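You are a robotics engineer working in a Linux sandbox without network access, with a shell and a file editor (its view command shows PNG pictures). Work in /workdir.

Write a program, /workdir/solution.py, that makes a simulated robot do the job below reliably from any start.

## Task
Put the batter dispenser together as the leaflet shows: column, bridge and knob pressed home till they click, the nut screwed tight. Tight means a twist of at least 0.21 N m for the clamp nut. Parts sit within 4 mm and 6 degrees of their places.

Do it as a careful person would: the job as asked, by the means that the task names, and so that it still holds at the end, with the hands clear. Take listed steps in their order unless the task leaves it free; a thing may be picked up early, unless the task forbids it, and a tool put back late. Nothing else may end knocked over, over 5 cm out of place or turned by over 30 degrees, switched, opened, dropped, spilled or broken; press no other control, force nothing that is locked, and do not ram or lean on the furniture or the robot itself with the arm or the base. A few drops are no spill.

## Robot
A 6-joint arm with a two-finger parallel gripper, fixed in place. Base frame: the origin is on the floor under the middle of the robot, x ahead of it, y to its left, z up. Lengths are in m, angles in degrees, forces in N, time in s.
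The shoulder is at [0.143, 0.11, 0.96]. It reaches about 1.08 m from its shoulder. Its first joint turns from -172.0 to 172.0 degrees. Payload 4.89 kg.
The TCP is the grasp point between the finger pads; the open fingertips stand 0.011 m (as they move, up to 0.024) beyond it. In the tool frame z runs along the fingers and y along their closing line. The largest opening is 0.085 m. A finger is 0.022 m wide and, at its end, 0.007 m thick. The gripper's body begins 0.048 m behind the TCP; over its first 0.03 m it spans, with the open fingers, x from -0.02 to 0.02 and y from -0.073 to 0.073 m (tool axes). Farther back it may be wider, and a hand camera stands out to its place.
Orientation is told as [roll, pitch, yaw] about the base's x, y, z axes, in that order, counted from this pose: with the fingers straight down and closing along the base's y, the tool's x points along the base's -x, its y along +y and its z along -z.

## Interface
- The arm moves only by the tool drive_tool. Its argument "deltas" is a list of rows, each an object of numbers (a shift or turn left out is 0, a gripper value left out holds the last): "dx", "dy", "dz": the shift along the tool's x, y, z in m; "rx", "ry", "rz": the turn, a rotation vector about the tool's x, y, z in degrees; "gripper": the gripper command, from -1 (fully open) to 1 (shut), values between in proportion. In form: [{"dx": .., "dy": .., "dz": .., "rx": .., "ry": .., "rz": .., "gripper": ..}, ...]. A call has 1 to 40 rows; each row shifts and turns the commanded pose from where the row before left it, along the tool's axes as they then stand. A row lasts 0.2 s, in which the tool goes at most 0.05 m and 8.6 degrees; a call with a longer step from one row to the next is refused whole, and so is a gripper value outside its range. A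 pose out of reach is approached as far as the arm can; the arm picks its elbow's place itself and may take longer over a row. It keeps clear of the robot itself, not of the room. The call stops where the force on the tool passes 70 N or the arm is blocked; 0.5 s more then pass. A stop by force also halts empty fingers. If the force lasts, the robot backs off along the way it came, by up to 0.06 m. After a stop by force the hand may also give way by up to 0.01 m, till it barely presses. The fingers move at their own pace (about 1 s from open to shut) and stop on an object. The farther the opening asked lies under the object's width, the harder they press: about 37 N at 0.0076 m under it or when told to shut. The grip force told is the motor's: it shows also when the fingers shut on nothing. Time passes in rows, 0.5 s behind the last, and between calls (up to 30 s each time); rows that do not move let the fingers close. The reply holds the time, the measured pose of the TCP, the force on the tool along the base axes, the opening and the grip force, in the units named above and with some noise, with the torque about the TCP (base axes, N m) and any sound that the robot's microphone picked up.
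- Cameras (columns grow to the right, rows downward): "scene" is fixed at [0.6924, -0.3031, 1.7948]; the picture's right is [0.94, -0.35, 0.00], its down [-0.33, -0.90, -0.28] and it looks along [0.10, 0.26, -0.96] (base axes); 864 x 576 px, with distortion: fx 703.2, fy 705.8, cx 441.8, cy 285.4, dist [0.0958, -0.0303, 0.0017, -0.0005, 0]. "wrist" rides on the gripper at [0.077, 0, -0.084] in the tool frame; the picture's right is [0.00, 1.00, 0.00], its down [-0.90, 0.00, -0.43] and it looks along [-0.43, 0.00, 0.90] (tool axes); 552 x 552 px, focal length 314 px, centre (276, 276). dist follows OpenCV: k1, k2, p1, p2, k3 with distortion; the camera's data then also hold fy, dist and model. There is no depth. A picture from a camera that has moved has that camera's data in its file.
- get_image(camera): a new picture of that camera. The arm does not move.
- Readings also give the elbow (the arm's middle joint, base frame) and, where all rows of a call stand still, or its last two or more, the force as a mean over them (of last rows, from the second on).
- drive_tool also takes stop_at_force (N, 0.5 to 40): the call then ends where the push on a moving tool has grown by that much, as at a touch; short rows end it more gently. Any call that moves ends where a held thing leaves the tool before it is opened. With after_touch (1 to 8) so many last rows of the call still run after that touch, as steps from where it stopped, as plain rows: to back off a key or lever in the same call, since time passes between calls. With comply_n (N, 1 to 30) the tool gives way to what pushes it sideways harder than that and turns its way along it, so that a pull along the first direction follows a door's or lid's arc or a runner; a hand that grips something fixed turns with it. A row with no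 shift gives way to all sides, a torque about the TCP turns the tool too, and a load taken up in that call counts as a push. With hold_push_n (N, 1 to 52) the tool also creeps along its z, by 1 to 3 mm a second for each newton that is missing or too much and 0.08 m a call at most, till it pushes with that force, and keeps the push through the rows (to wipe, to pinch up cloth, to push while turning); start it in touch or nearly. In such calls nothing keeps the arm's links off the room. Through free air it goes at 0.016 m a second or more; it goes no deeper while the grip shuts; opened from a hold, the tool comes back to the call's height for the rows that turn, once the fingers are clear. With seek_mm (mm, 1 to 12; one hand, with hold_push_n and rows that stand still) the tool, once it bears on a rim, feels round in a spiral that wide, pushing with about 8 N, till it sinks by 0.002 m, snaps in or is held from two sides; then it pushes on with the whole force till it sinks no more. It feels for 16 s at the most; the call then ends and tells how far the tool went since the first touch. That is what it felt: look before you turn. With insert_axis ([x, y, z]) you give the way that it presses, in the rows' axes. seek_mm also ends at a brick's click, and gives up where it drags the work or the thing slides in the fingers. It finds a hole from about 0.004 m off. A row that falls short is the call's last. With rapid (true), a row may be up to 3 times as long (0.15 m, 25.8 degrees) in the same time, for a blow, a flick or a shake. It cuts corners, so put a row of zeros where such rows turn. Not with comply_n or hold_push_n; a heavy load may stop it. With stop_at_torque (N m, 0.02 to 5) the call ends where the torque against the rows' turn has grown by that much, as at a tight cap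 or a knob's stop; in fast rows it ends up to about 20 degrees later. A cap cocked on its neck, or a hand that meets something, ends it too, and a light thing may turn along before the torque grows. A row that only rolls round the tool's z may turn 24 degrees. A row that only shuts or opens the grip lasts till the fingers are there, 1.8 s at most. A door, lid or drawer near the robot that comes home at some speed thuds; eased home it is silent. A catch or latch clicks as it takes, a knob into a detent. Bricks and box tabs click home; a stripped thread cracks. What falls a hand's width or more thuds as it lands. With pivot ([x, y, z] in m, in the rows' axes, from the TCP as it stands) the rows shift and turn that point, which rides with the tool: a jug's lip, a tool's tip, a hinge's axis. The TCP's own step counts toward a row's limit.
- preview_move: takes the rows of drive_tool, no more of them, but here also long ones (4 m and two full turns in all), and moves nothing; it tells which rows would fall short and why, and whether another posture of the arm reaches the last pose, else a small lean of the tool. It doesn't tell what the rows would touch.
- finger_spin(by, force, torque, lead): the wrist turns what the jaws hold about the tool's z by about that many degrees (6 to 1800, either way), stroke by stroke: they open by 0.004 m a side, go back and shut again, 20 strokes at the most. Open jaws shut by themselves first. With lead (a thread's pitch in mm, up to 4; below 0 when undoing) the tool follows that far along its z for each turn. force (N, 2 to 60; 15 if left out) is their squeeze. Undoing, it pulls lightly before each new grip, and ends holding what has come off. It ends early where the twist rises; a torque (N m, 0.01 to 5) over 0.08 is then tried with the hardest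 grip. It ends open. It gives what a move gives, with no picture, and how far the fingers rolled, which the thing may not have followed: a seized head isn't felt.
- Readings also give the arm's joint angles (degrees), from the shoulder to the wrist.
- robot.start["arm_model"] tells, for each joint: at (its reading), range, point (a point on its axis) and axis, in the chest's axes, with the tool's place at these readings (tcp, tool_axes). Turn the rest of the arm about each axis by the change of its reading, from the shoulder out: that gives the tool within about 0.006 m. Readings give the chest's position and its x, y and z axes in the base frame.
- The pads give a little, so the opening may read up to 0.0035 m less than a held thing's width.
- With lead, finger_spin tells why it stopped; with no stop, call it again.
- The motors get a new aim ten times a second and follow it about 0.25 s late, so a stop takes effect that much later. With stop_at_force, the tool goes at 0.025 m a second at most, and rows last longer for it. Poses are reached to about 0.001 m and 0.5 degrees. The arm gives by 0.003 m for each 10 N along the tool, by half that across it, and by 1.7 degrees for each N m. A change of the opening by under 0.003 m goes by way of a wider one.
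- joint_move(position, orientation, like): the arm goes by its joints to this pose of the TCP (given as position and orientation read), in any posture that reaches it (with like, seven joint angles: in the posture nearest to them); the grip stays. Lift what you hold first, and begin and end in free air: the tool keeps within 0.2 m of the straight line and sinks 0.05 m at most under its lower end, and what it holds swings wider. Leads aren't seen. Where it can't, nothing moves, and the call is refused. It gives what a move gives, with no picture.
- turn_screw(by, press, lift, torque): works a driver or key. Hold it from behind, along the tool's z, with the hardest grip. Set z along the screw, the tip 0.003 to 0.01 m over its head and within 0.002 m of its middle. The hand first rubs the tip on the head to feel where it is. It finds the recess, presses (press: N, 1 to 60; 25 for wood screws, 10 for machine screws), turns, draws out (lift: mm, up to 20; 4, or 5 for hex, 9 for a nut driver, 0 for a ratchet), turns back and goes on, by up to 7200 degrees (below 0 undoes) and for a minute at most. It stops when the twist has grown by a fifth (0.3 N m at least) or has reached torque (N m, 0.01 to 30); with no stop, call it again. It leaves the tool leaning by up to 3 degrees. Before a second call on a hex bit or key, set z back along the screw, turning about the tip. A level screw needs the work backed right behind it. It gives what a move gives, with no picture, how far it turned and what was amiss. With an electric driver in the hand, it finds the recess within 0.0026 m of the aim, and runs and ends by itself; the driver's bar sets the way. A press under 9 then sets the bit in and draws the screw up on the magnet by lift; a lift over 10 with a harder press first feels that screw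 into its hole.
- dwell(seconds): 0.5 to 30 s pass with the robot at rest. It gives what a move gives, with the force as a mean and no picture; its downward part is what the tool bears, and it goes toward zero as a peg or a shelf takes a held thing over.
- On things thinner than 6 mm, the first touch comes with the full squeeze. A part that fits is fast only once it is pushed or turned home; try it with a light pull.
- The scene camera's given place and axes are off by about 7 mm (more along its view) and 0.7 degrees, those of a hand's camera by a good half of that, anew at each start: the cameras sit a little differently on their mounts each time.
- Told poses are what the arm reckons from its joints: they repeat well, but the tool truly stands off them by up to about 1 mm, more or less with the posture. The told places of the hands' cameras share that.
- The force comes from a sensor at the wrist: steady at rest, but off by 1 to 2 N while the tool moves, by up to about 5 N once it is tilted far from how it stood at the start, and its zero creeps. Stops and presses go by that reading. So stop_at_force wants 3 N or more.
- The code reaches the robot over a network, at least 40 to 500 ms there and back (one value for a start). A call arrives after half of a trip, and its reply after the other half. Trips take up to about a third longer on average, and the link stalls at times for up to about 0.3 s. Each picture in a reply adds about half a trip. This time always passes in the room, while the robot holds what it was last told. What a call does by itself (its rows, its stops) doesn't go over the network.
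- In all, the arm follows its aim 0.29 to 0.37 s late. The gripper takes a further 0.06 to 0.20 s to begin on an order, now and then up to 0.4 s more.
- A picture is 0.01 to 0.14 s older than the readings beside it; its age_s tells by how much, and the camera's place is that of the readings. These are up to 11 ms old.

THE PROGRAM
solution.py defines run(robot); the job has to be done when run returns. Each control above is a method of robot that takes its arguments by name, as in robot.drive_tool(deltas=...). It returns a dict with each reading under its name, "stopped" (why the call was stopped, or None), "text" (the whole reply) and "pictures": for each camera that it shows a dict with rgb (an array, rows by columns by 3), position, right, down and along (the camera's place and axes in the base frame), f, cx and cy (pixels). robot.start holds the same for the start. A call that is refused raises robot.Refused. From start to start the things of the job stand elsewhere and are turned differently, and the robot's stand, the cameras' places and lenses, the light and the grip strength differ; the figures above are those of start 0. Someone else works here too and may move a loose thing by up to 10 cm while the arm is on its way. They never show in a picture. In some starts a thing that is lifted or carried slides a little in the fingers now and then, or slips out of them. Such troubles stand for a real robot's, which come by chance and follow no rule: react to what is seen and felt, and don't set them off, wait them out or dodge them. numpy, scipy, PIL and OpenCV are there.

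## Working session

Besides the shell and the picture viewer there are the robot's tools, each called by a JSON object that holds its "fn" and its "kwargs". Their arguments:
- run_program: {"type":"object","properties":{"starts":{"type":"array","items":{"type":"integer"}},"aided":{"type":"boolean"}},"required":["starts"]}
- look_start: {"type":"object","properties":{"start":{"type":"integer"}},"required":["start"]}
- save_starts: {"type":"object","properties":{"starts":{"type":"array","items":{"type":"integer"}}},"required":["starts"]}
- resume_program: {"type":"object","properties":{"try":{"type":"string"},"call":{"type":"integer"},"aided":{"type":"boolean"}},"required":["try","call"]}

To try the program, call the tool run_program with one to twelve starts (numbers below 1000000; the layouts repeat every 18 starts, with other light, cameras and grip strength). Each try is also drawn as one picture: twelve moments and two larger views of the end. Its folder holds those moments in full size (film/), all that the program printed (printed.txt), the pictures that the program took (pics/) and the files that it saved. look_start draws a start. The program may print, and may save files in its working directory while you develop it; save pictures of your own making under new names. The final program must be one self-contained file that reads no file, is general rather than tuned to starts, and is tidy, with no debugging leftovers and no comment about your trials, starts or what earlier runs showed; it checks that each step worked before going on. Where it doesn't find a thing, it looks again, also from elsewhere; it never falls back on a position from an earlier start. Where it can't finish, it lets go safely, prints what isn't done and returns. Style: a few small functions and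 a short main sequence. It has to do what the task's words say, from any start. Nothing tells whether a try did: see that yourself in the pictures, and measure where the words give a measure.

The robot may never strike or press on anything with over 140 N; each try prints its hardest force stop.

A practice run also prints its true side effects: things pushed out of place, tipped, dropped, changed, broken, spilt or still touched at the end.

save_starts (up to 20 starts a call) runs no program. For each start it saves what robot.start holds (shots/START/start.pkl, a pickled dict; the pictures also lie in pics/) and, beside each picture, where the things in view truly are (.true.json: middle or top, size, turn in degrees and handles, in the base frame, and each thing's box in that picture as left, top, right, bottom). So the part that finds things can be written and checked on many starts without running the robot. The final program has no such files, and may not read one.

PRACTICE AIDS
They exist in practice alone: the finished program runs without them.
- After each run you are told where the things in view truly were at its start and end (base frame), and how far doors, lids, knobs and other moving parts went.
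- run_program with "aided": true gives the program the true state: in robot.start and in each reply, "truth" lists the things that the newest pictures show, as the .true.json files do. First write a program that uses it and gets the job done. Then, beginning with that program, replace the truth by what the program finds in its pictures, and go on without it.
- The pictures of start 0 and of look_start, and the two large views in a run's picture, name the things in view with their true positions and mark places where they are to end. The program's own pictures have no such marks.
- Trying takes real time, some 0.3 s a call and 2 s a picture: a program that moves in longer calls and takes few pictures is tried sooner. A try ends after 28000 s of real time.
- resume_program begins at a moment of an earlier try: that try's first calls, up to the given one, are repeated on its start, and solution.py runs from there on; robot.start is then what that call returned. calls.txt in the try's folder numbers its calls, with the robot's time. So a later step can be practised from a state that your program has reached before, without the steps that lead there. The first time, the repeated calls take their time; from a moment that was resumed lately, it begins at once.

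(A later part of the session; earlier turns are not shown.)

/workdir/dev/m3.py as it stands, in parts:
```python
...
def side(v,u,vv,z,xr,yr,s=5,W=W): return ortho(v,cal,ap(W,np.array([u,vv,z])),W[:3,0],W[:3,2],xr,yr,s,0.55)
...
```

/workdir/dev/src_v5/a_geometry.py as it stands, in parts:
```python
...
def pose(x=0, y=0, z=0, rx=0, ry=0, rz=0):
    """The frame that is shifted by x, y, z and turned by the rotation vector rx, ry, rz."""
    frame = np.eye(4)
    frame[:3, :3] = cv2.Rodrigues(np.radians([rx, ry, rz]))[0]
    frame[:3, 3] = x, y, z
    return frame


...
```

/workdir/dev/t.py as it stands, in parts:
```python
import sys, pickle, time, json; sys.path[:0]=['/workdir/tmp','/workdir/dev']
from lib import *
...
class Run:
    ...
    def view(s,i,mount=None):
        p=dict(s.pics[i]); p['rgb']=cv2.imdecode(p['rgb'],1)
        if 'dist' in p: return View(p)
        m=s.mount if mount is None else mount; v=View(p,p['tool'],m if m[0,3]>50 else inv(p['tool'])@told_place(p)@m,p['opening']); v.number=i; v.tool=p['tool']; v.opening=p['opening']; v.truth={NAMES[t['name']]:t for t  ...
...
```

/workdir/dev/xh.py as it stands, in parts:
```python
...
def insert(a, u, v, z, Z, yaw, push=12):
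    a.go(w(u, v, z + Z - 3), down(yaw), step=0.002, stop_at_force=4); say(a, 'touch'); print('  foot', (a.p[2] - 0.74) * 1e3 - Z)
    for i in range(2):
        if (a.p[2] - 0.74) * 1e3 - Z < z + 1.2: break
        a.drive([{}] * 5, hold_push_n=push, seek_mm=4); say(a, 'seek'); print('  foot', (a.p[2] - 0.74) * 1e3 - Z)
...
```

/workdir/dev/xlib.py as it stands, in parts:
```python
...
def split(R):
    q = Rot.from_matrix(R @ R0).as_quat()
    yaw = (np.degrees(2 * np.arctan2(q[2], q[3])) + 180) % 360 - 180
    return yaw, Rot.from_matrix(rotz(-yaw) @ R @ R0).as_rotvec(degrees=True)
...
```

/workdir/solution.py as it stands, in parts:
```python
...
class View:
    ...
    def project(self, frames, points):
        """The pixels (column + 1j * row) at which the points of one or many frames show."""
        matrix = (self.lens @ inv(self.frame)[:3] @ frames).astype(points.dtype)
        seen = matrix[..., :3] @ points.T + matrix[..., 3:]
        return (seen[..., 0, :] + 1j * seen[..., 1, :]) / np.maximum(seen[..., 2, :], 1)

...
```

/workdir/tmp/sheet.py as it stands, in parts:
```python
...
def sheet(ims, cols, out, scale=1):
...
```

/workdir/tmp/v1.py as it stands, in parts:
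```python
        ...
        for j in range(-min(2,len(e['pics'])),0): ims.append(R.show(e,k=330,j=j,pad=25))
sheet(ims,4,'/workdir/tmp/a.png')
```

{"fn": "run_program", "kwargs": {"starts": [101,102,103,104,105,106,107,108,109,110,111,113], "aided": true}}

```text
start 101: the program ran to its end; ended at 960 s after 341 calls; force stops 0; side effects: bd spring on the floor; bd column was dropped, not set down; bd hopper was dropped, not set down; bd arm was dropped, not set down; picture: runs/026_start101/film.png
truly, at the start (base frame, m): drip pan middle [0.788, 0.166, 0.757], turned -45.0 degrees; drip grate middle [0.866, 0.088, 0.761], turned -45.0 degrees; ring arm middle [0.593, 0.219, 0.763], turned 140.0 degrees; batter hopper middle [0.956, -0.01, 0.801], turned -45.0 degrees; plunger rod middle [0.728, 0.227, 0.822], turned -45.0 degrees; return spring middle [0.861, -0.14, 0.758], turned -63.0 degrees; stand column middle [0.687, 0.268, 0.833], turned -45.0 degrees; clamp nut middle [0.882, -0.058, 0.756], turned 135.0 degrees; guide bridge middle [0.786, 0.05, 0.759], turned -45.0 degrees; plunger knob middle [1.039, -0.226, 0.755], turned -91.0 degrees
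truly, at the end (base frame, m): drip pan middle [0.789, 0.166, 0.757], turned -47.0 degrees; drip grate middle [0.862, 0.108, 0.761], turned -44.0 degrees; ring arm middle [0.617, 0.214, 0.765], turned 123.0 degrees; batter hopper middle [0.942, -0.062, 0.779], turned -16.0 degrees; plunger rod middle [0.65, 0.227, 0.773], turned -95.0 degrees; return spring middle [0.807, -0.35, 0.01], turned -14.0 degrees; stand column middle [0.687, 0.268, 0.833], turned -47.0 degrees; clamp nut middle [0.869, -0.058, 0.756], turned 124.0 degrees; guide bridge middle [0.786, 0.051, 0.759], turned -45.0 degrees; plunger knob middle [1.055, -0.186, 0.755], turned 33.0 degrees; draining board middle [0.81, 0.088, 0.755], turned -45.0 degrees; dispenser base middle [0.933, 0.212, 0.761], turned -45.0 degrees
pan h 92 at [-69, 41, 17] moved 1 tilt 0
grate h 62 at [24, 51, 21] moved 47 tilt 0
column h 182 at [-213, 41, 93] moved 0 tilt 0
arm h 210 at [-223, -47, 26] moved 19 tilt 10
nut h 186 at [154, -53, 16] moved 2 tilt 0
hopper h 170 at [200, -12, 39] moved 136 tilt 71
rod h 192 at [-211, -13, 33] moved 52 tilt 82
spring h 167 at [308, -312, -730] moved 217 tilt 90
bridge h 167 at [10, -43, 19] moved 0 tilt 0
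knob h 167 at [368, -20, 15] moved 47 tilt 180
clicks 0 cpu 77 clock 959.0

start 102: the program ran to its end; ended at 891 s after 320 calls; force stops 0; side effects: bd nut on the floor; picture: runs/026_start102/film.png
truly, at the start (base frame, m): drip pan middle [0.753, 0.06, 0.757], turned -45.0 degrees; drip grate middle [0.831, -0.018, 0.761], turned -45.0 degrees; ring arm middle [0.629, 0.065, 0.77], turned -45.0 degrees; batter hopper middle [0.92, -0.116, 0.801], turned -45.0 degrees; plunger rod middle [0.692, 0.121, 0.822], turned -45.0 degrees; return spring middle [0.932, -0.291, 0.758], turned 108.0 degrees; stand column middle [0.651, 0.162, 0.833], turned -45.0 degrees; clamp nut middle [0.993, -0.317, 0.748], turned -50.0 degrees; guide bridge middle [0.75, -0.056, 0.759], turned -45.0 degrees; plunger knob middle [0.805, -0.217, 0.755], turned 36.0 degrees; draining board middle [0.774, -0.018, 0.755], turned -45.0 degrees; folded yellow t-shirt middle [0.661, 0.421, 0.771], turned -44.0 degrees; folded yellow t-shirt middle [0.665, 0.431, 0.75], turned -46.0 degrees
truly, at the end (base frame, m): drip pan middle [0.835, 0.068, 0.765], turned -39.0 degrees; drip grate middle [0.816, -0.032, 0.761], turned -44.0 degrees; ring arm middle [0.624, 0.069, 0.77], turned -44.0 degrees; batter hopper middle [0.911, -0.127, 0.801], turned -53.0 degrees; plunger rod middle [0.693, 0.121, 0.822], turned -74.0 degrees; return spring middle [0.905, -0.263, 0.75], turned 31.0 degrees; stand column middle [0.65, 0.162, 0.833], turned -46.0 degrees; guide bridge middle [0.75, -0.057, 0.759], turned -44.0 degrees; plunger knob middle [0.805, -0.217, 0.755], turned 47.0 degrees; draining board middle [0.774, -0.018, 0.755], turned -45.0 degrees;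 dispenser base middle [0.898, 0.106, 0.761], turned -45.0 degrees
pan h 62 at [-17, 104, 25] moved 57 tilt 15
grate h 62 at [40, 20, 21] moved 129 tilt 180
column h 182 at [-214, 39, 93] moved 30 tilt 0
arm h 161 at [-167, -45, 30] moved 7 tilt 0
nut h 186 at [-255, 573, -732] moved 880 tilt 180
hopper h 152 at [174, 21, 61] moved 15 tilt 0
rod h 182 at [-155, 41, 82] moved 1 tilt 0
spring h 140 at [267, -79, 10] moved 22 tilt 90
bridge h 122 at [11, -44, 19] moved 1 tilt 0
knob h 140 at [164, -118, 15] moved 0 tilt 0
clicks 0 cpu 82 clock 890.1

start 103: the program ran to its end; ended at 847 s after 310 calls; force stops 0; side effects: bd knob on the floor; picture: runs/026_start103/film.png
truly, at the start (base frame, m): drip pan middle [0.788, 0.025, 0.757], turned -45.0 degrees; drip grate middle [0.866, -0.053, 0.761], turned -45.0 degrees; ring arm middle [0.551, 0.09, 0.757], turned 138.0 degrees; batter hopper middle [0.956, -0.151, 0.801], turned -45.0 degrees; plunger rod middle [0.728, 0.086, 0.822], turned -45.0 degrees; return spring middle [0.846, -0.158, 0.766], turned -45.0 degrees; stand column middle [0.687, 0.127, 0.833], turned -45.0 degrees; clamp nut middle [0.795, -0.199, 0.748], turned 108.0 degrees; guide bridge middle [0.786, -0.091, 0.759], turned -45.0 degrees; plunger knob middle [0.925, -0.242, 0.763], turned 135.0 degrees
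truly, at the end (base frame, m): drip pan middle [0.789, 0.025, 0.757], turned -45.0 degrees; drip grate middle [0.887, -0.022, 0.761], turned -46.0 degrees; ring arm middle [0.553, 0.088, 0.757], turned 139.0 degrees; batter hopper middle [0.939, -0.209, 0.779], turned -24.0 degrees; plunger rod middle [0.728, 0.085, 0.822], turned -77.0 degrees; return spring middle [0.818, -0.152, 0.766], turned -45.0 degrees; stand column middle [0.686, 0.127, 0.833], turned -46.0 degrees; clamp nut middle [0.795, -0.199, 0.748], turned 85.0 degrees; plunger knob middle [0.917, -0.471, 0.015], turned -169.0 degrees; draining board middle [0.81, -0.053, 0.755], turned -45.0 degrees; dispenser base middle [0.933, 0.071, 0.761], turned -45.0 degrees
pan h 62 at [-70, 39, 17] moved 1 tilt 0
grate h 62 at [33, 77, 21] moved 98 tilt 180
column h 122 at [-215, 40, 93] moved 1 tilt 0
arm h 109 at [-281, -82, 17] moved 3 tilt 4
nut h 212 at [93, -114, 8] moved 0 tilt 0
hopper h 164 at [202, -19, 39] moved 114 tilt 71
rod h 219 at [-155, 40, 82] moved 1 tilt 0
spring h 221 at [76, -64, 26] moved 6 tilt 0
bridge h 113 at [10, -44, 19] moved 0 tilt 0
knob TROUBLE gone
knob h 32 at [372, -220, -725] moved 229 tilt 90
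clicks 0 cpu 54 clock 845.9

start 104: the program ran to its end; ended at 810 s after 325 calls; force stops 0; side effects: none; picture: runs/026_start104/film.png
truly, at the start (base frame, m): drip pan middle [0.718, 0.095, 0.757], turned -45.0 degrees; drip grate middle [0.795, 0.018, 0.761], turned -45.0 degrees; ring arm middle [0.523, 0.145, 0.762], turned -28.0 degrees; batter hopper middle [0.885, -0.08, 0.801], turned -45.0 degrees; plunger rod middle [0.657, 0.156, 0.822], turned -45.0 degrees; return spring middle [0.848, -0.254, 0.758], turned 130.0 degrees; stand column middle [0.616, 0.197, 0.833], turned -45.0 degrees; clamp nut middle [0.624, -0.045, 0.748], turned 59.0 degrees; guide bridge middle [0.715, -0.021, 0.759], turned -45.0 degrees; plunger knob middle [0.763, -0.166, 0.755], turned 31.0 degrees; folded yellow t-shirt middle [0.625, 0.456, 0.771], turned -44.0 degrees; folded yellow t-shirt middle [0.63, 0.466, 0.75], turned -46.0 degrees; draining board middle [0.739, 0.018, 0.755], turned -45.0 degrees; dispenser base middle [0.863, 0.141, 0.761], turned -45.0 degrees; drip needle middle [0.391, 0.571, 0.792], turned 135.0 degrees
truly, at the end (base frame, m): drip pan middle [0.842, 0.114, 0.769], turned -45.0 degrees; drip grate middle [0.794, 0.016, 0.761], turned -45.0 degrees; ring arm middle [0.521, 0.148, 0.762], turned -31.0 degrees; batter hopper middle [0.883, -0.079, 0.801], turned -45.0 degrees; plunger rod middle [0.656, 0.156, 0.822], turned -12.0 degrees; return spring middle [0.86, -0.239, 0.75], turned 141.0 degrees; stand column middle [0.606, 0.162, 0.839], turned -40.0 degrees; clamp nut middle [0.624, -0.044, 0.748], turned 65.0 degrees; guide bridge middle [0.714, -0.02, 0.759], turned -43.0 degrees; plunger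 knob middle [0.744, -0.138, 0.755], turned -21.0 degrees; draining board middle [0.739, 0.018, 0.755], turned -45.0 degrees; dispenser base middle [0.863, 0.141, 0.761], turned -45.0 degrees
pan h 62 at [5, 141, 29] moved 42 tilt 0
grate h 62 at [41, 38, 21] moved 2 tilt 0
column h 182 at [-197, 9, 99] moved 36 tilt 25
arm h 161 at [-246, -62, 22] moved 3 tilt 8
nut h 83 at [-37, -125, 8] moved 0 tilt 0
hopper h 164 at [171, 34, 61] moved 54 tilt 0
rod h 245 at [-156, 39, 82] moved 1 tilt 0
spring h 86 at [268, -96, 10] moved 20 tilt 90
bridge h 167 at [10, -44, 19] moved 1 tilt 0
knob h 92 at [114, -106, 15] moved 34 tilt 90
clicks 0 cpu 64 clock 810.2

start 105: the program ran to its end; ended at 766 s after 292 calls; force stops 0; side effects: none; picture: runs/026_start105/film.png
truly, at the start (base frame, m): drip pan middle [0.753, -0.011, 0.757], turned -45.0 degrees; drip grate middle [0.831, -0.088, 0.761], turned -45.0 degrees; ring arm middle [0.548, 0.035, 0.763], turned -68.0 degrees; batter hopper middle [0.92, -0.187, 0.801], turned -45.0 degrees; plunger rod middle [0.692, 0.05, 0.822], turned -45.0 degrees; return spring middle [0.801, -0.265, 0.758], turned -91.0 degrees; stand column middle [0.651, 0.091, 0.833], turned -45.0 degrees; clamp nut middle [0.683, -0.163, 0.748], turned -32.0 degrees; guide bridge middle [0.75, -0.127, 0.759], turned -45.0 degrees; plunger knob middle [0.85, -0.315, 0.755], turned -136.0 degrees; drip needle middle [0.426, 0.465, 0.792], turned 135.0 degrees; drip needle middle [0.387, 0.504, 0.792], turned 135.0 degrees; coffee flask middle [0.525, 0.494, 0.776], turned -45.0 degrees; folded yellow t-shirt middle [0.661, 0.35, 0.771], turned -44.0 degrees; folded yellow t-shirt middle [0.665, 0.36, 0.75],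 turned -46.0 degrees; cork funnel middle [0.456, 0.548, 0.748], turned 135.0 degrees
truly, at the end (base frame, m): drip pan middle [0.753, -0.01, 0.757], turned -45.0 degrees; drip grate middle [0.833, -0.081, 0.761], turned -43.0 degrees; ring arm middle [0.549, 0.04, 0.763], turned -75.0 degrees; batter hopper middle [0.911, -0.258, 0.777], turned -16.0 degrees; plunger rod middle [0.692, 0.05, 0.822], turned -77.0 degrees; return spring middle [0.823, -0.236, 0.758], turned -35.0 degrees; stand column middle [0.657, 0.098, 0.833], turned -45.0 degrees; clamp nut middle [0.682, -0.163, 0.748], turned -36.0 degrees; guide bridge middle [0.752, -0.128, 0.759], turned -52.0 degrees; plunger knob middle [0.842, -0.321, 0.755], turned -137.0 degrees; draining board middle [0.774, -0.088, 0.755], turned -45.0 degrees; dispenser base middle [0.898, 0.035, 0.761], turned -45.0 degrees
pan h 62 at [-70, 41, 17] moved 0 tilt 0
grate h 62 at [37, 48, 21] moved 128 tilt 180
column h 182 at [-214, 49, 93] moved 52 tilt 7
arm h 135 at [-250, -68, 23] moved 6 tilt 9
nut h 161 at [-11, -117, 8] moved 1 tilt 0
hopper h 128 at [217, -21, 37] moved 74 tilt 71
rod h 245 at [-156, 40, 82] moved 1 tilt 0
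spring h 113 at [140, -68, 18] moved 37 tilt 89
bridge h 275 at [13, -43, 19] moved 3 tilt 0
bridge TROUBLE2 there is no clear way
Traceback (most recent call last):
  File "solution.py", line 1328, in run
    _run(Spy(robot).seed()); dev_verdict(DEV['arm'])
    ~~~~^^^^^^^^^^^^^^^^^^^
  File "solution.py", line 1364, in drops
    if t and not isinstance(t, Exception) and name in ('column', 'hopper', 'rod') and t['tilt'] < 60:
       ^
UnboundLocalError: cannot access local variable 't' where it is not associated with a value

clicks 0 cpu 69 clock 765.7

start 106: the program ran to its end; ended at 858 s after 321 calls; force stops 0; side effects: bd nut on the floor; picture: runs/026_start106/film.png
truly, at the start (base frame, m): drip pan middle [0.682, -0.011, 0.757], turned -45.0 degrees; drip grate middle [0.76, -0.088, 0.761], turned -45.0 degrees; ring arm middle [0.48, 0.131, 0.756], turned 138.0 degrees; batter hopper middle [0.85, -0.187, 0.801], turned -45.0 degrees; plunger rod middle [0.622, 0.05, 0.822], turned -45.0 degrees; return spring middle [0.73, -0.277, 0.758], turned 89.0 degrees; stand column middle [0.581, 0.091, 0.833], turned -45.0 degrees; clamp nut middle [0.687, -0.237, 0.748], turned 82.0 degrees; guide bridge middle [0.68, -0.127, 0.759], turned -45.0 degrees; plunger knob middle [0.942, -0.3, 0.755], turned -134.0 degrees; draining board middle [0.704, -0.088, 0.755], turned -45.0 degrees; dispenser base middle [0.827, 0.035, 0.761], turned -45.0 degrees
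truly, at the end (base frame, m): drip pan middle [0.682, -0.01, 0.757], turned -46.0 degrees; drip grate middle [0.85, 0.011, 0.767], turned -45.0 degrees; ring arm middle [0.484, 0.125, 0.756], turned 140.0 degrees; batter hopper middle [0.856, -0.174, 0.801], turned -41.0 degrees; plunger rod middle [0.621, 0.051, 0.822], turned -22.0 degrees; return spring middle [0.747, -0.257, 0.755], turned 118.0 degrees; stand column middle [0.58, 0.092, 0.833], turned -45.0 degrees; guide bridge middle [0.68, -0.127, 0.759], turned -47.0 degrees; plunger knob middle [0.899, -0.285, 0.755], turned -146.0 degrees; draining board middle [0.704, -0.088, 0.755], turned -45.0 degrees; dispenser base middle [0.827, 0.035, 0.761], turned -45.0 degrees
pan h 62 at [-72, 40, 16] moved 29 tilt 0
grate h 62 at [31, 174, 26] moved 3 tilt 0
column h 182 at [-216, 39, 92] moved 30 tilt 0
arm h 161 at [-307, -6, 15] moved 7 tilt 3
nut h 212 at [103, -904, -733] moved 813 tilt 180
hopper h 128 at [167, 49, 60] moved 12 tilt 0
rod h 245 at [-158, 39, 81] moved 2 tilt 0
spring h 122 at [150, -87, 14] moved 27 tilt 70
bridge h 86 at [10, -44, 18] moved 1 tilt 0
knob h 248 at [276, 1, 14] moved 3 tilt 0
clicks 0 cpu 68 clock 857.9

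start 107: the program ran to its end; ended at 833 s after 334 calls; force stops 0; side effects: bd spring on the floor; picture: runs/026_start107/film.png
truly, at the start (base frame, m): drip pan middle [0.788, 0.166, 0.757], turned -45.0 degrees; drip grate middle [0.866, 0.088, 0.761], turned -45.0 degrees; ring arm middle [0.665, 0.171, 0.77], turned -45.0 degrees; batter hopper middle [0.956, -0.01, 0.801], turned -45.0 degrees; plunger rod middle [0.728, 0.227, 0.822], turned -45.0 degrees; return spring middle [0.764, -0.028, 0.758], turned 70.0 degrees; stand column middle [0.687, 0.268, 0.833], turned -45.0 degrees; clamp nut middle [0.864, -0.128, 0.748], turned 163.0 degrees; guide bridge middle [0.786, 0.05, 0.759], turned -45.0 degrees; plunger knob middle [0.952, -0.208, 0.755], turned -23.0 degrees
truly, at the end (base frame, m): drip pan middle [0.789, 0.166, 0.757], turned -45.0 degrees; drip grate middle [0.866, 0.089, 0.761], turned -44.0 degrees; ring arm middle [0.659, 0.175, 0.77], turned -45.0 degrees; batter hopper middle [0.956, -0.078, 0.777], turned -16.0 degrees; plunger rod middle [0.627, 0.159, 0.776], turned 51.0 degrees; return spring middle [0.495, -0.352, 0.01], turned 108.0 degrees; stand column middle [0.686, 0.268, 0.833], turned -44.0 degrees; clamp nut middle [0.863, -0.133, 0.748], turned 157.0 degrees; guide bridge middle [0.787, 0.05, 0.759], turned -45.0 degrees; plunger knob middle [0.955, -0.183, 0.755], turned -6.0 degrees; draining board middle [0.81, 0.088, 0.755], turned -45.0 degrees; dispenser base middle [0.933, 0.212, 0.761], turned -45.0 degrees
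pan h 92 at [-69, 41, 17] moved 1 tilt 0
grate h 62 at [40, 41, 21] moved 0 tilt 0
column h 182 at [-214, 41, 93] moved 1 tilt 0
arm h 161 at [-166, -43, 30] moved 6 tilt 0
nut h 212 at [195, -118, 8] moved 5 tilt 0
hopper h 152 at [222, -14, 37] moved 69 tilt 71
rod h 192 at [-179, -78, 36] moved 96 tilt 117
spring h 167 at [89, -533, -730] moved 429 tilt 90
bridge h 140 at [12, -42, 19] moved 1 tilt 0
knob h 86 at [295, -89, 15] moved 26 tilt 90
clicks 0 cpu 101 clock 833.3

start 108: the program ran to its end; ended at 1074 s after 348 calls; force stops 0; side effects: none; picture: runs/026_start108/film.png
truly, at the start (base frame, m): drip pan middle [0.682, -0.011, 0.757], turned -45.0 degrees; drip grate middle [0.76, -0.088, 0.761], turned -45.0 degrees; ring arm middle [0.552, -0.036, 0.772], turned 143.0 degrees; batter hopper middle [0.85, -0.187, 0.801], turned -45.0 degrees; plunger rod middle [0.622, 0.05, 0.822], turned -45.0 degrees; return spring middle [0.722, -0.285, 0.758], turned -42.0 degrees; stand column middle [0.581, 0.091, 0.833], turned -45.0 degrees; clamp nut middle [0.984, -0.278, 0.748], turned 8.0 degrees; guide bridge middle [0.68, -0.127, 0.759], turned -45.0 degrees; plunger knob middle [0.928, -0.354, 0.755], turned -45.0 degrees; draining board middle [0.704, -0.088, 0.755], turned -45.0 degrees; dispenser base middle [0.827, 0.035, 0.761], turned -45.0 degrees
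truly, at the end (base frame, m): drip pan middle [0.71, -0.007, 0.757], turned -45.0 degrees; drip grate middle [0.819, -0.022, 0.76], turned -45.0 degrees; ring arm middle [0.554, -0.037, 0.772], turned 142.0 degrees; batter hopper middle [0.917, -0.137, 0.773], turned -52.0 degrees; plunger rod middle [0.621, 0.05, 0.822], turned -30.0 degrees; stand column middle [0.58, 0.092, 0.833], turned -45.0 degrees; clamp nut middle [0.953, -0.272, 0.748], turned -9.0 degrees; guide bridge middle [0.722, -0.093, 0.758], turned -44.0 degrees; plunger knob middle [0.887, -0.341, 0.755], turned -30.0 degrees; draining board middle [0.703, -0.088, 0.755], turned -45.0 degrees; dispenser base middle [0.827, 0.035, 0.761], turned -45.0 degrees
pan h 62 at [-53, 63, 18] moved 56 tilt 0
grate h 62 at [35, 130, 21] moved 47 tilt 18
column h 182 at [-214, 40, 94] moved 1 tilt 0
arm h 109 at [-141, -69, 33] moved 3 tilt 9
nut h 212 at [307, 49, 9] moved 3 tilt 0
hopper h 158 at [185, 118, 34] moved 70 tilt 78
rod h 152 at [-156, 40, 83] moved 1 tilt 0
spring h 248 at [126, -118, 11] moved 28 tilt 90
bridge TROUBLE the bridge isn't where it was seen
bridge h 32 at [17, 11, 19] moved 3 tilt 45
knob h 221 at [309, -46, 16] moved 6 tilt 0
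clicks 0 cpu 190 clock 1073.0

start 109: the program ran to its end; ended at 831 s after 310 calls; force stops 0; side effects: bd spring on the floor; picture: runs/026_start109/film.png
truly, at the start (base frame, m): drip pan middle [0.753, 0.131, 0.757], turned -45.0 degrees; drip grate middle [0.831, 0.053, 0.761], turned -45.0 degrees; ring arm middle [0.562, 0.297, 0.752], turned 104.0 degrees; batter hopper middle [0.92, -0.045, 0.801], turned -45.0 degrees; plunger rod middle [0.692, 0.192, 0.822], turned -45.0 degrees; return spring middle [0.701, -0.03, 0.758], turned 107.0 degrees; stand column middle [0.651, 0.233, 0.833], turned -45.0 degrees; clamp nut middle [1.066, -0.156, 0.748], turned 60.0 degrees; guide bridge middle [0.75, 0.015, 0.759], turned -45.0 degrees; plunger knob middle [0.733, -0.067, 0.755], turned -141.0 degrees; draining board middle [0.774, 0.053, 0.755], turned -45.0 degrees; dispenser base middle [0.898, 0.177, 0.761], turned -45.0 degrees
truly, at the end (base frame, m): drip pan middle [0.754, 0.131, 0.757], turned -44.0 degrees; drip grate middle [0.833, 0.055, 0.761], turned -45.0 degrees; ring arm middle [0.567, 0.29, 0.757], turned 103.0 degrees; batter hopper middle [0.914, -0.052, 0.801], turned -49.0 degrees; plunger rod middle [0.692, 0.192, 0.822], turned -45.0 degrees; return spring middle [0.709, -0.057, 0.01], turned 146.0 degrees; stand column middle [0.693, 0.23, 0.833], turned -45.0 degrees; clamp nut middle [1.05, -0.152, 0.748], turned 60.0 degrees; guide bridge middle [0.75, 0.014, 0.759], turned -45.0 degrees; plunger knob middle [0.737, -0.065, 0.755], turned -135.0 degrees; draining board middle [0.774, 0.053, 0.755], turned -45.0 degrees; dispenser base middle [0.898, 0.177, 0.761], turned -45.0 degrees
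pan TROUBLE the pan slipped out of the fingers
pan h 32 at [-69, 41, 16] moved 1 tilt 0
grate h 62 at [41, 43, 20] moved 2 tilt 0
column h 182 at [-182, 68, 92] moved 44 tilt 0
arm h 212 at [-314, 21, 16] moved 9 tilt 9
nut h 212 at [341, 51, 7] moved 1 tilt 0
hopper h 104 at [174, 25, 60] moved 9 tilt 0
rod TROUBLE there is no way to grip the rod where it was seen
rod h 32 at [-156, 40, 81] moved 718 tilt 0
spring h 242 at [32, -123, -731] moved 28 tilt 90
bridge h 212 at [11, -44, 18] moved 1 tilt 0
knob h 86 at [58, -109, 14] moved 3 tilt 0
clicks 0 cpu 70 clock 830.6

start 110: the program ran to its end; ended at 789 s after 315 calls; force stops 0; side effects: none; picture: runs/026_start110/film.png
truly, at the start (base frame, m): drip pan middle [0.753, -0.011, 0.757], turned -45.0 degrees; drip grate middle [0.831, -0.088, 0.761], turned -45.0 degrees; ring arm middle [0.589, 0.004, 0.77], turned 150.0 degrees; batter hopper middle [0.92, -0.187, 0.801], turned -45.0 degrees; plunger rod middle [0.692, 0.05, 0.822], turned -45.0 degrees; return spring middle [0.691, -0.162, 0.758], turned 107.0 degrees; stand column middle [0.651, 0.091, 0.833], turned -45.0 degrees; clamp nut middle [0.752, -0.217, 0.748], turned -44.0 degrees; guide bridge middle [0.75, -0.127, 0.759], turned -45.0 degrees; plunger knob middle [0.817, -0.293, 0.755], turned 157.0 degrees; draining board middle [0.774, -0.088, 0.755], turned -45.0 degrees
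truly, at the end (base frame, m): drip pan middle [0.818, -0.006, 0.763], turned -42.0 degrees; drip grate middle [0.829, -0.092, 0.761], turned -41.0 degrees; ring arm middle [0.595, -0.009, 0.77], turned 158.0 degrees; batter hopper middle [0.971, -0.149, 0.773], turned -111.0 degrees; plunger rod middle [0.699, 0.043, 0.824], turned -45.0 degrees; return spring middle [0.707, -0.14, 0.76], turned 100.0 degrees; stand column middle [0.679, 0.067, 0.838], turned -49.0 degrees; clamp nut middle [0.752, -0.217, 0.748], turned -44.0 degrees; guide bridge middle [0.752, -0.127, 0.759], turned -48.0 degrees; plunger knob middle [0.829, -0.281, 0.755], turned 148.0 degrees; draining board middle [0.774, -0.088, 0.755], turned -45.0 degrees; dispenser base middle [0.898, 0.035, 0.761], turned -45.0 degrees
pan h 62 at [-27, 90, 23] moved 47 tilt 12
grate h 62 at [42, 37, 21] moved 1 tilt 0
column h 182 at [-176, 42, 97] moved 24 tilt 28
arm h 161 at [-182, -71, 30] moved 15 tilt 0
nut h 212 at [76, -106, 8] moved 1 tilt 0
hopper h 170 at [182, 97, 33] moved 65 tilt 71
rod TROUBLE there is no way to grip the rod where it was seen
rod h 32 at [-146, 40, 84] moved 700 tilt 9
spring h 275 at [-10, -84, 20] moved 27 tilt 45
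bridge h 272 at [12, -42, 19] moved 2 tilt 0
knob h 86 at [176, -96, 15] moved 19 tilt 76
clicks 0 cpu 78 clock 789.2

start 111: the program ran to its end; ended at 817 s after 321 calls; force stops 0; side effects: bd knob on the floor; picture: runs/026_start111/film.png
truly, at the start (base frame, m): drip pan middle [0.788, -0.046, 0.757], turned -45.0 degrees; drip grate middle [0.866, -0.124, 0.761], turned -45.0 degrees; ring arm middle [0.64, -0.044, 0.77], turned -19.0 degrees; batter hopper middle [0.956, -0.222, 0.801], turned -45.0 degrees; plunger rod middle [0.728, 0.015, 0.822], turned -45.0 degrees; stand column middle [0.687, 0.056, 0.833], turned -45.0 degrees; guide bridge middle [0.786, -0.162, 0.759], turned -45.0 degrees; plunger knob middle [0.693, -0.171, 0.755], turned 98.0 degrees; drip needle middle [0.462, 0.429, 0.792], turned 135.0 degrees; drip needle middle [0.422, 0.469, 0.792], turned 135.0 degrees; coffee flask middle [0.56, 0.458, 0.776], turned -45.0 degrees; folded yellow t-shirt middle [0.696, 0.315, 0.771], turned -44.0 degrees; cork funnel middle [0.491, 0.513, 0.748], turned 135.0 degrees; folded yellow t-shirt middle [0.7, 0.325, 0.75], turned -46.0 degrees; grounds cup middle [0.622, 0.52, 0.774], turned -45.0 degrees
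truly, at the end (base frame, m): drip pan middle [0.881, -0.039, 0.764], turned -45.0 degrees; drip grate middle [0.866, -0.124, 0.761], turned -44.0 degrees; batter hopper middle [0.989, -0.293, 0.777], turned 13.0 degrees; plunger rod middle [0.727, 0.015, 0.822], turned -58.0 degrees; return spring middle [1.035, -0.389, 0.75], turned 161.0 degrees; stand column middle [0.687, 0.056, 0.833], turned -47.0 degrees; clamp nut middle [0.942, -0.412, 0.748], turned 36.0 degrees; draining board middle [0.81, -0.124, 0.755], turned -45.0 degrees; dispenser base middle [0.933, 0.0, 0.761], turned -45.0 degrees
pan h 62 at [-8, 111, 24] moved 48 tilt 36
grate h 62 at [41, 40, 21] moved 27 tilt 0
column h 92 at [-213, 41, 93] moved 1 tilt 0
arm h 83 at [-170, -94, 22] moved 32 tilt 20
nut h 212 at [299, -110, 8] moved 1 tilt 0
hopper h 152 at [225, -36, 37] moved 89 tilt 71
rod h 112 at [-155, 40, 82] moved 1 tilt 0
spring h 221 at [348, -28, 10] moved 65 tilt 90
bridge h 152 at [12, -43, 19] moved 1 tilt 0
knob h 92 at [43, -145, -725] moved 97 tilt 90
clicks 0 cpu 87 clock 817.1

start 113: the program ran to its end; ended at 950 s after 343 calls; force stops 0; side effects: bd arm was dropped, not set down; bd hopper was dropped, not set down; bd column was dropped, not set down; picture: runs/026_start113/film.png
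truly, at the start (base frame, m): drip pan middle [0.612, 0.06, 0.757], turned -45.0 degrees; drip grate middle [0.689, -0.018, 0.761], turned -45.0 degrees; ring arm middle [0.573, 0.21, 0.752], turned -40.0 degrees; batter hopper middle [0.779, -0.116, 0.801], turned -45.0 degrees; plunger rod middle [0.551, 0.121, 0.822], turned -45.0 degrees; return spring middle [0.69, -0.251, 0.758], turned -55.0 degrees; stand column middle [0.51, 0.162, 0.833], turned -45.0 degrees; clamp nut middle [0.706, -0.164, 0.756], turned 135.0 degrees; guide bridge middle [0.609, -0.056, 0.759], turned -45.0 degrees; plunger knob middle [0.51, -0.065, 0.755], turned -138.0 degrees; draining board middle [0.633, -0.018, 0.755], turned -45.0 degrees; dispenser base middle [0.757, 0.106, 0.761], turned -45.0 degrees; folded yellow t-shirt middle [0.519, 0.421, 0.771], turned -44.0 degrees; folded yellow t-shirt middle [0.524, 0.431, 0.75], turned -46.0 degrees
truly, at the end (base frame, m): drip pan middle [0.608, 0.048, 0.757], turned -46.0 degrees; drip grate middle [0.706, 0.004, 0.757], turned -47.0 degrees; ring arm middle [0.568, 0.215, 0.752], turned -40.0 degrees; batter hopper middle [0.851, -0.033, 0.771], turned -29.0 degrees; plunger rod middle [0.551, 0.12, 0.822], turned -15.0 degrees; return spring middle [0.714, -0.208, 0.758], turned -31.0 degrees; stand column middle [0.51, 0.162, 0.833], turned -45.0 degrees; clamp nut middle [0.705, -0.164, 0.756], turned 135.0 degrees; guide bridge middle [0.608, -0.055, 0.759], turned -44.0 degrees; plunger knob middle [0.512, -0.065, 0.755], turned -135.0 degrees; draining board middle [0.633, -0.018, 0.755], turned -45.0 degrees; dispenser base middle [0.757, 0.106, 0.761], turned -45.0 degrees
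pan h 62 at [-64, 29, 17] moved 34 tilt 0
grate h 62 at [37, 67, 17] moved 108 tilt 10
column h 182 at [-214, 41, 93] moved 1 tilt 0
arm h 186 at [-210, 119, 12] moved 8 tilt 0
nut h 212 at [155, -52, 16] moved 1 tilt 0
hopper h 169 at [166, 144, 31] moved 69 tilt 71
rod h 272 at [-155, 40, 82] moved 1 tilt 0
spring h 242 at [192, -77, 18] moved 49 tilt 89
bridge h 86 at [9, -44, 19] moved 1 tilt 0
knob h 122 at [-52, -119, 15] moved 2 tilt 0
clicks 0 cpu 128 clock 949.3
```

```bash
cd /workdir && cp tmp/solution_v5.py solution.py
sed -n 1,60p dev/src/a_geometry.py; cat > tmp/d0.py <<'E'
import sys; sys.path.insert(0,'/workdir/dev')
from t import *
ims=[]
for a in sys.argv[1:]:
    r,name=a.split(':'); R=Run('26_'+r)
    e=[e for e in R.log if e['name']==name and e['kind']=='near'][0]
    v=R.view(e['pics'][0]); c=np.array(e['truth'][name]['centre'])*1000; p=v.project(pose(),c[None])[0]; h=150 if name in('column','rod','hopper') else 90
    x,y=int(np.clip(p.real,h,552-h)),int(np.clip(p.imag,h,552-h))
    im=cv2.resize((255*(np.clip(v.image[y-h:y+h,x-h:x+h],0,255)/255)**.75).astype(np.uint8),(260,260)); cv2.putText(im,f"{a} t{e['truth'][name]['tilt']}",(4,14),0,0.5,(0,255,255),1); ims.append(im)
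sheet(ims,5,'/workdir/tmp/a.png')
E
OMP_NUM_THREADS=1 python tmp/d0.py 102:pan 111:pan 102:grate 108:grate 113:grate 104:column 110:column 101:hopper 108:hopper 113:hopper 101:rod 107:rod 102:spring 106:spring 110:spring 101:knob 104:knob 110:knob 108:bridge 111:arm
```

```text
"""Puts the batter dispenser together. Lengths are in mm, angles in degrees, forces in N."""
from collections import namedtuple
from contextlib import suppress
from copy import copy
from functools import lru_cache
from itertools import combinations, pairwise, product

import cv2
import numpy as np
from numpy.linalg import inv, norm
from scipy.optimize import least_squares
from scipy.spatial.transform import Rotation


# ---------------------------------------------------------------- frames and shapes

def pose(x=0, y=0, z=0, rx=0, ry=0, rz=0):
    """The frame that is shifted by x, y, z and turned by the rotation vector rx, ry, rz."""
    frame = np.eye(4)
    frame[:3, :3] = cv2.Rodrigues(np.radians([rx, ry, rz]))[0]
    frame[:3, 3] = x, y, z
    return frame


def numbers(frame):
    """The six numbers from which pose() makes this frame."""
    return np.r_[frame[:3, 3], Rotation.from_matrix(frame[:3, :3]).as_rotvec(degrees=True)]


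def apart(a, b):
    """The shift and the turn between two frames."""
    change = numbers(inv(a) @ b)
    return norm(change[:3]), norm(change[3:])


def put(frame, points):
    return points @ frame[:3, :3].T + frame[:3, 3]


def unit(vectors):
    return vectors / np.maximum(norm(vectors, axis=-1, keepdims=True), 1e-9)


def line(a, b):
    """Samples along a straight edge: each row is a point and the way along the edge to the end of its share."""
    count = int(np.clip(norm(b - a) / 3, 2, 16))
    share = (np.arange(count)[:, None] + 0.5) / count
    return np.c_[a + share * (b - a), np.tile((b - a) / count / 2, (count, 1))]


def beyond(*excesses):
    """The signed distance to a body, from the distances past each of its bounds."""
    return np.sqrt(sum(np.maximum(e, 0) ** 2 for e in excesses)) + np.minimum(np.max(excesses, axis=0), 0)


class Block:
    def __init__(self, length, width, low, high, x=0, y=0):
        self.centre = np.array([x, y, (low + high) / 2])
        self.half = np.array([length, width, high - low]) / 2
```

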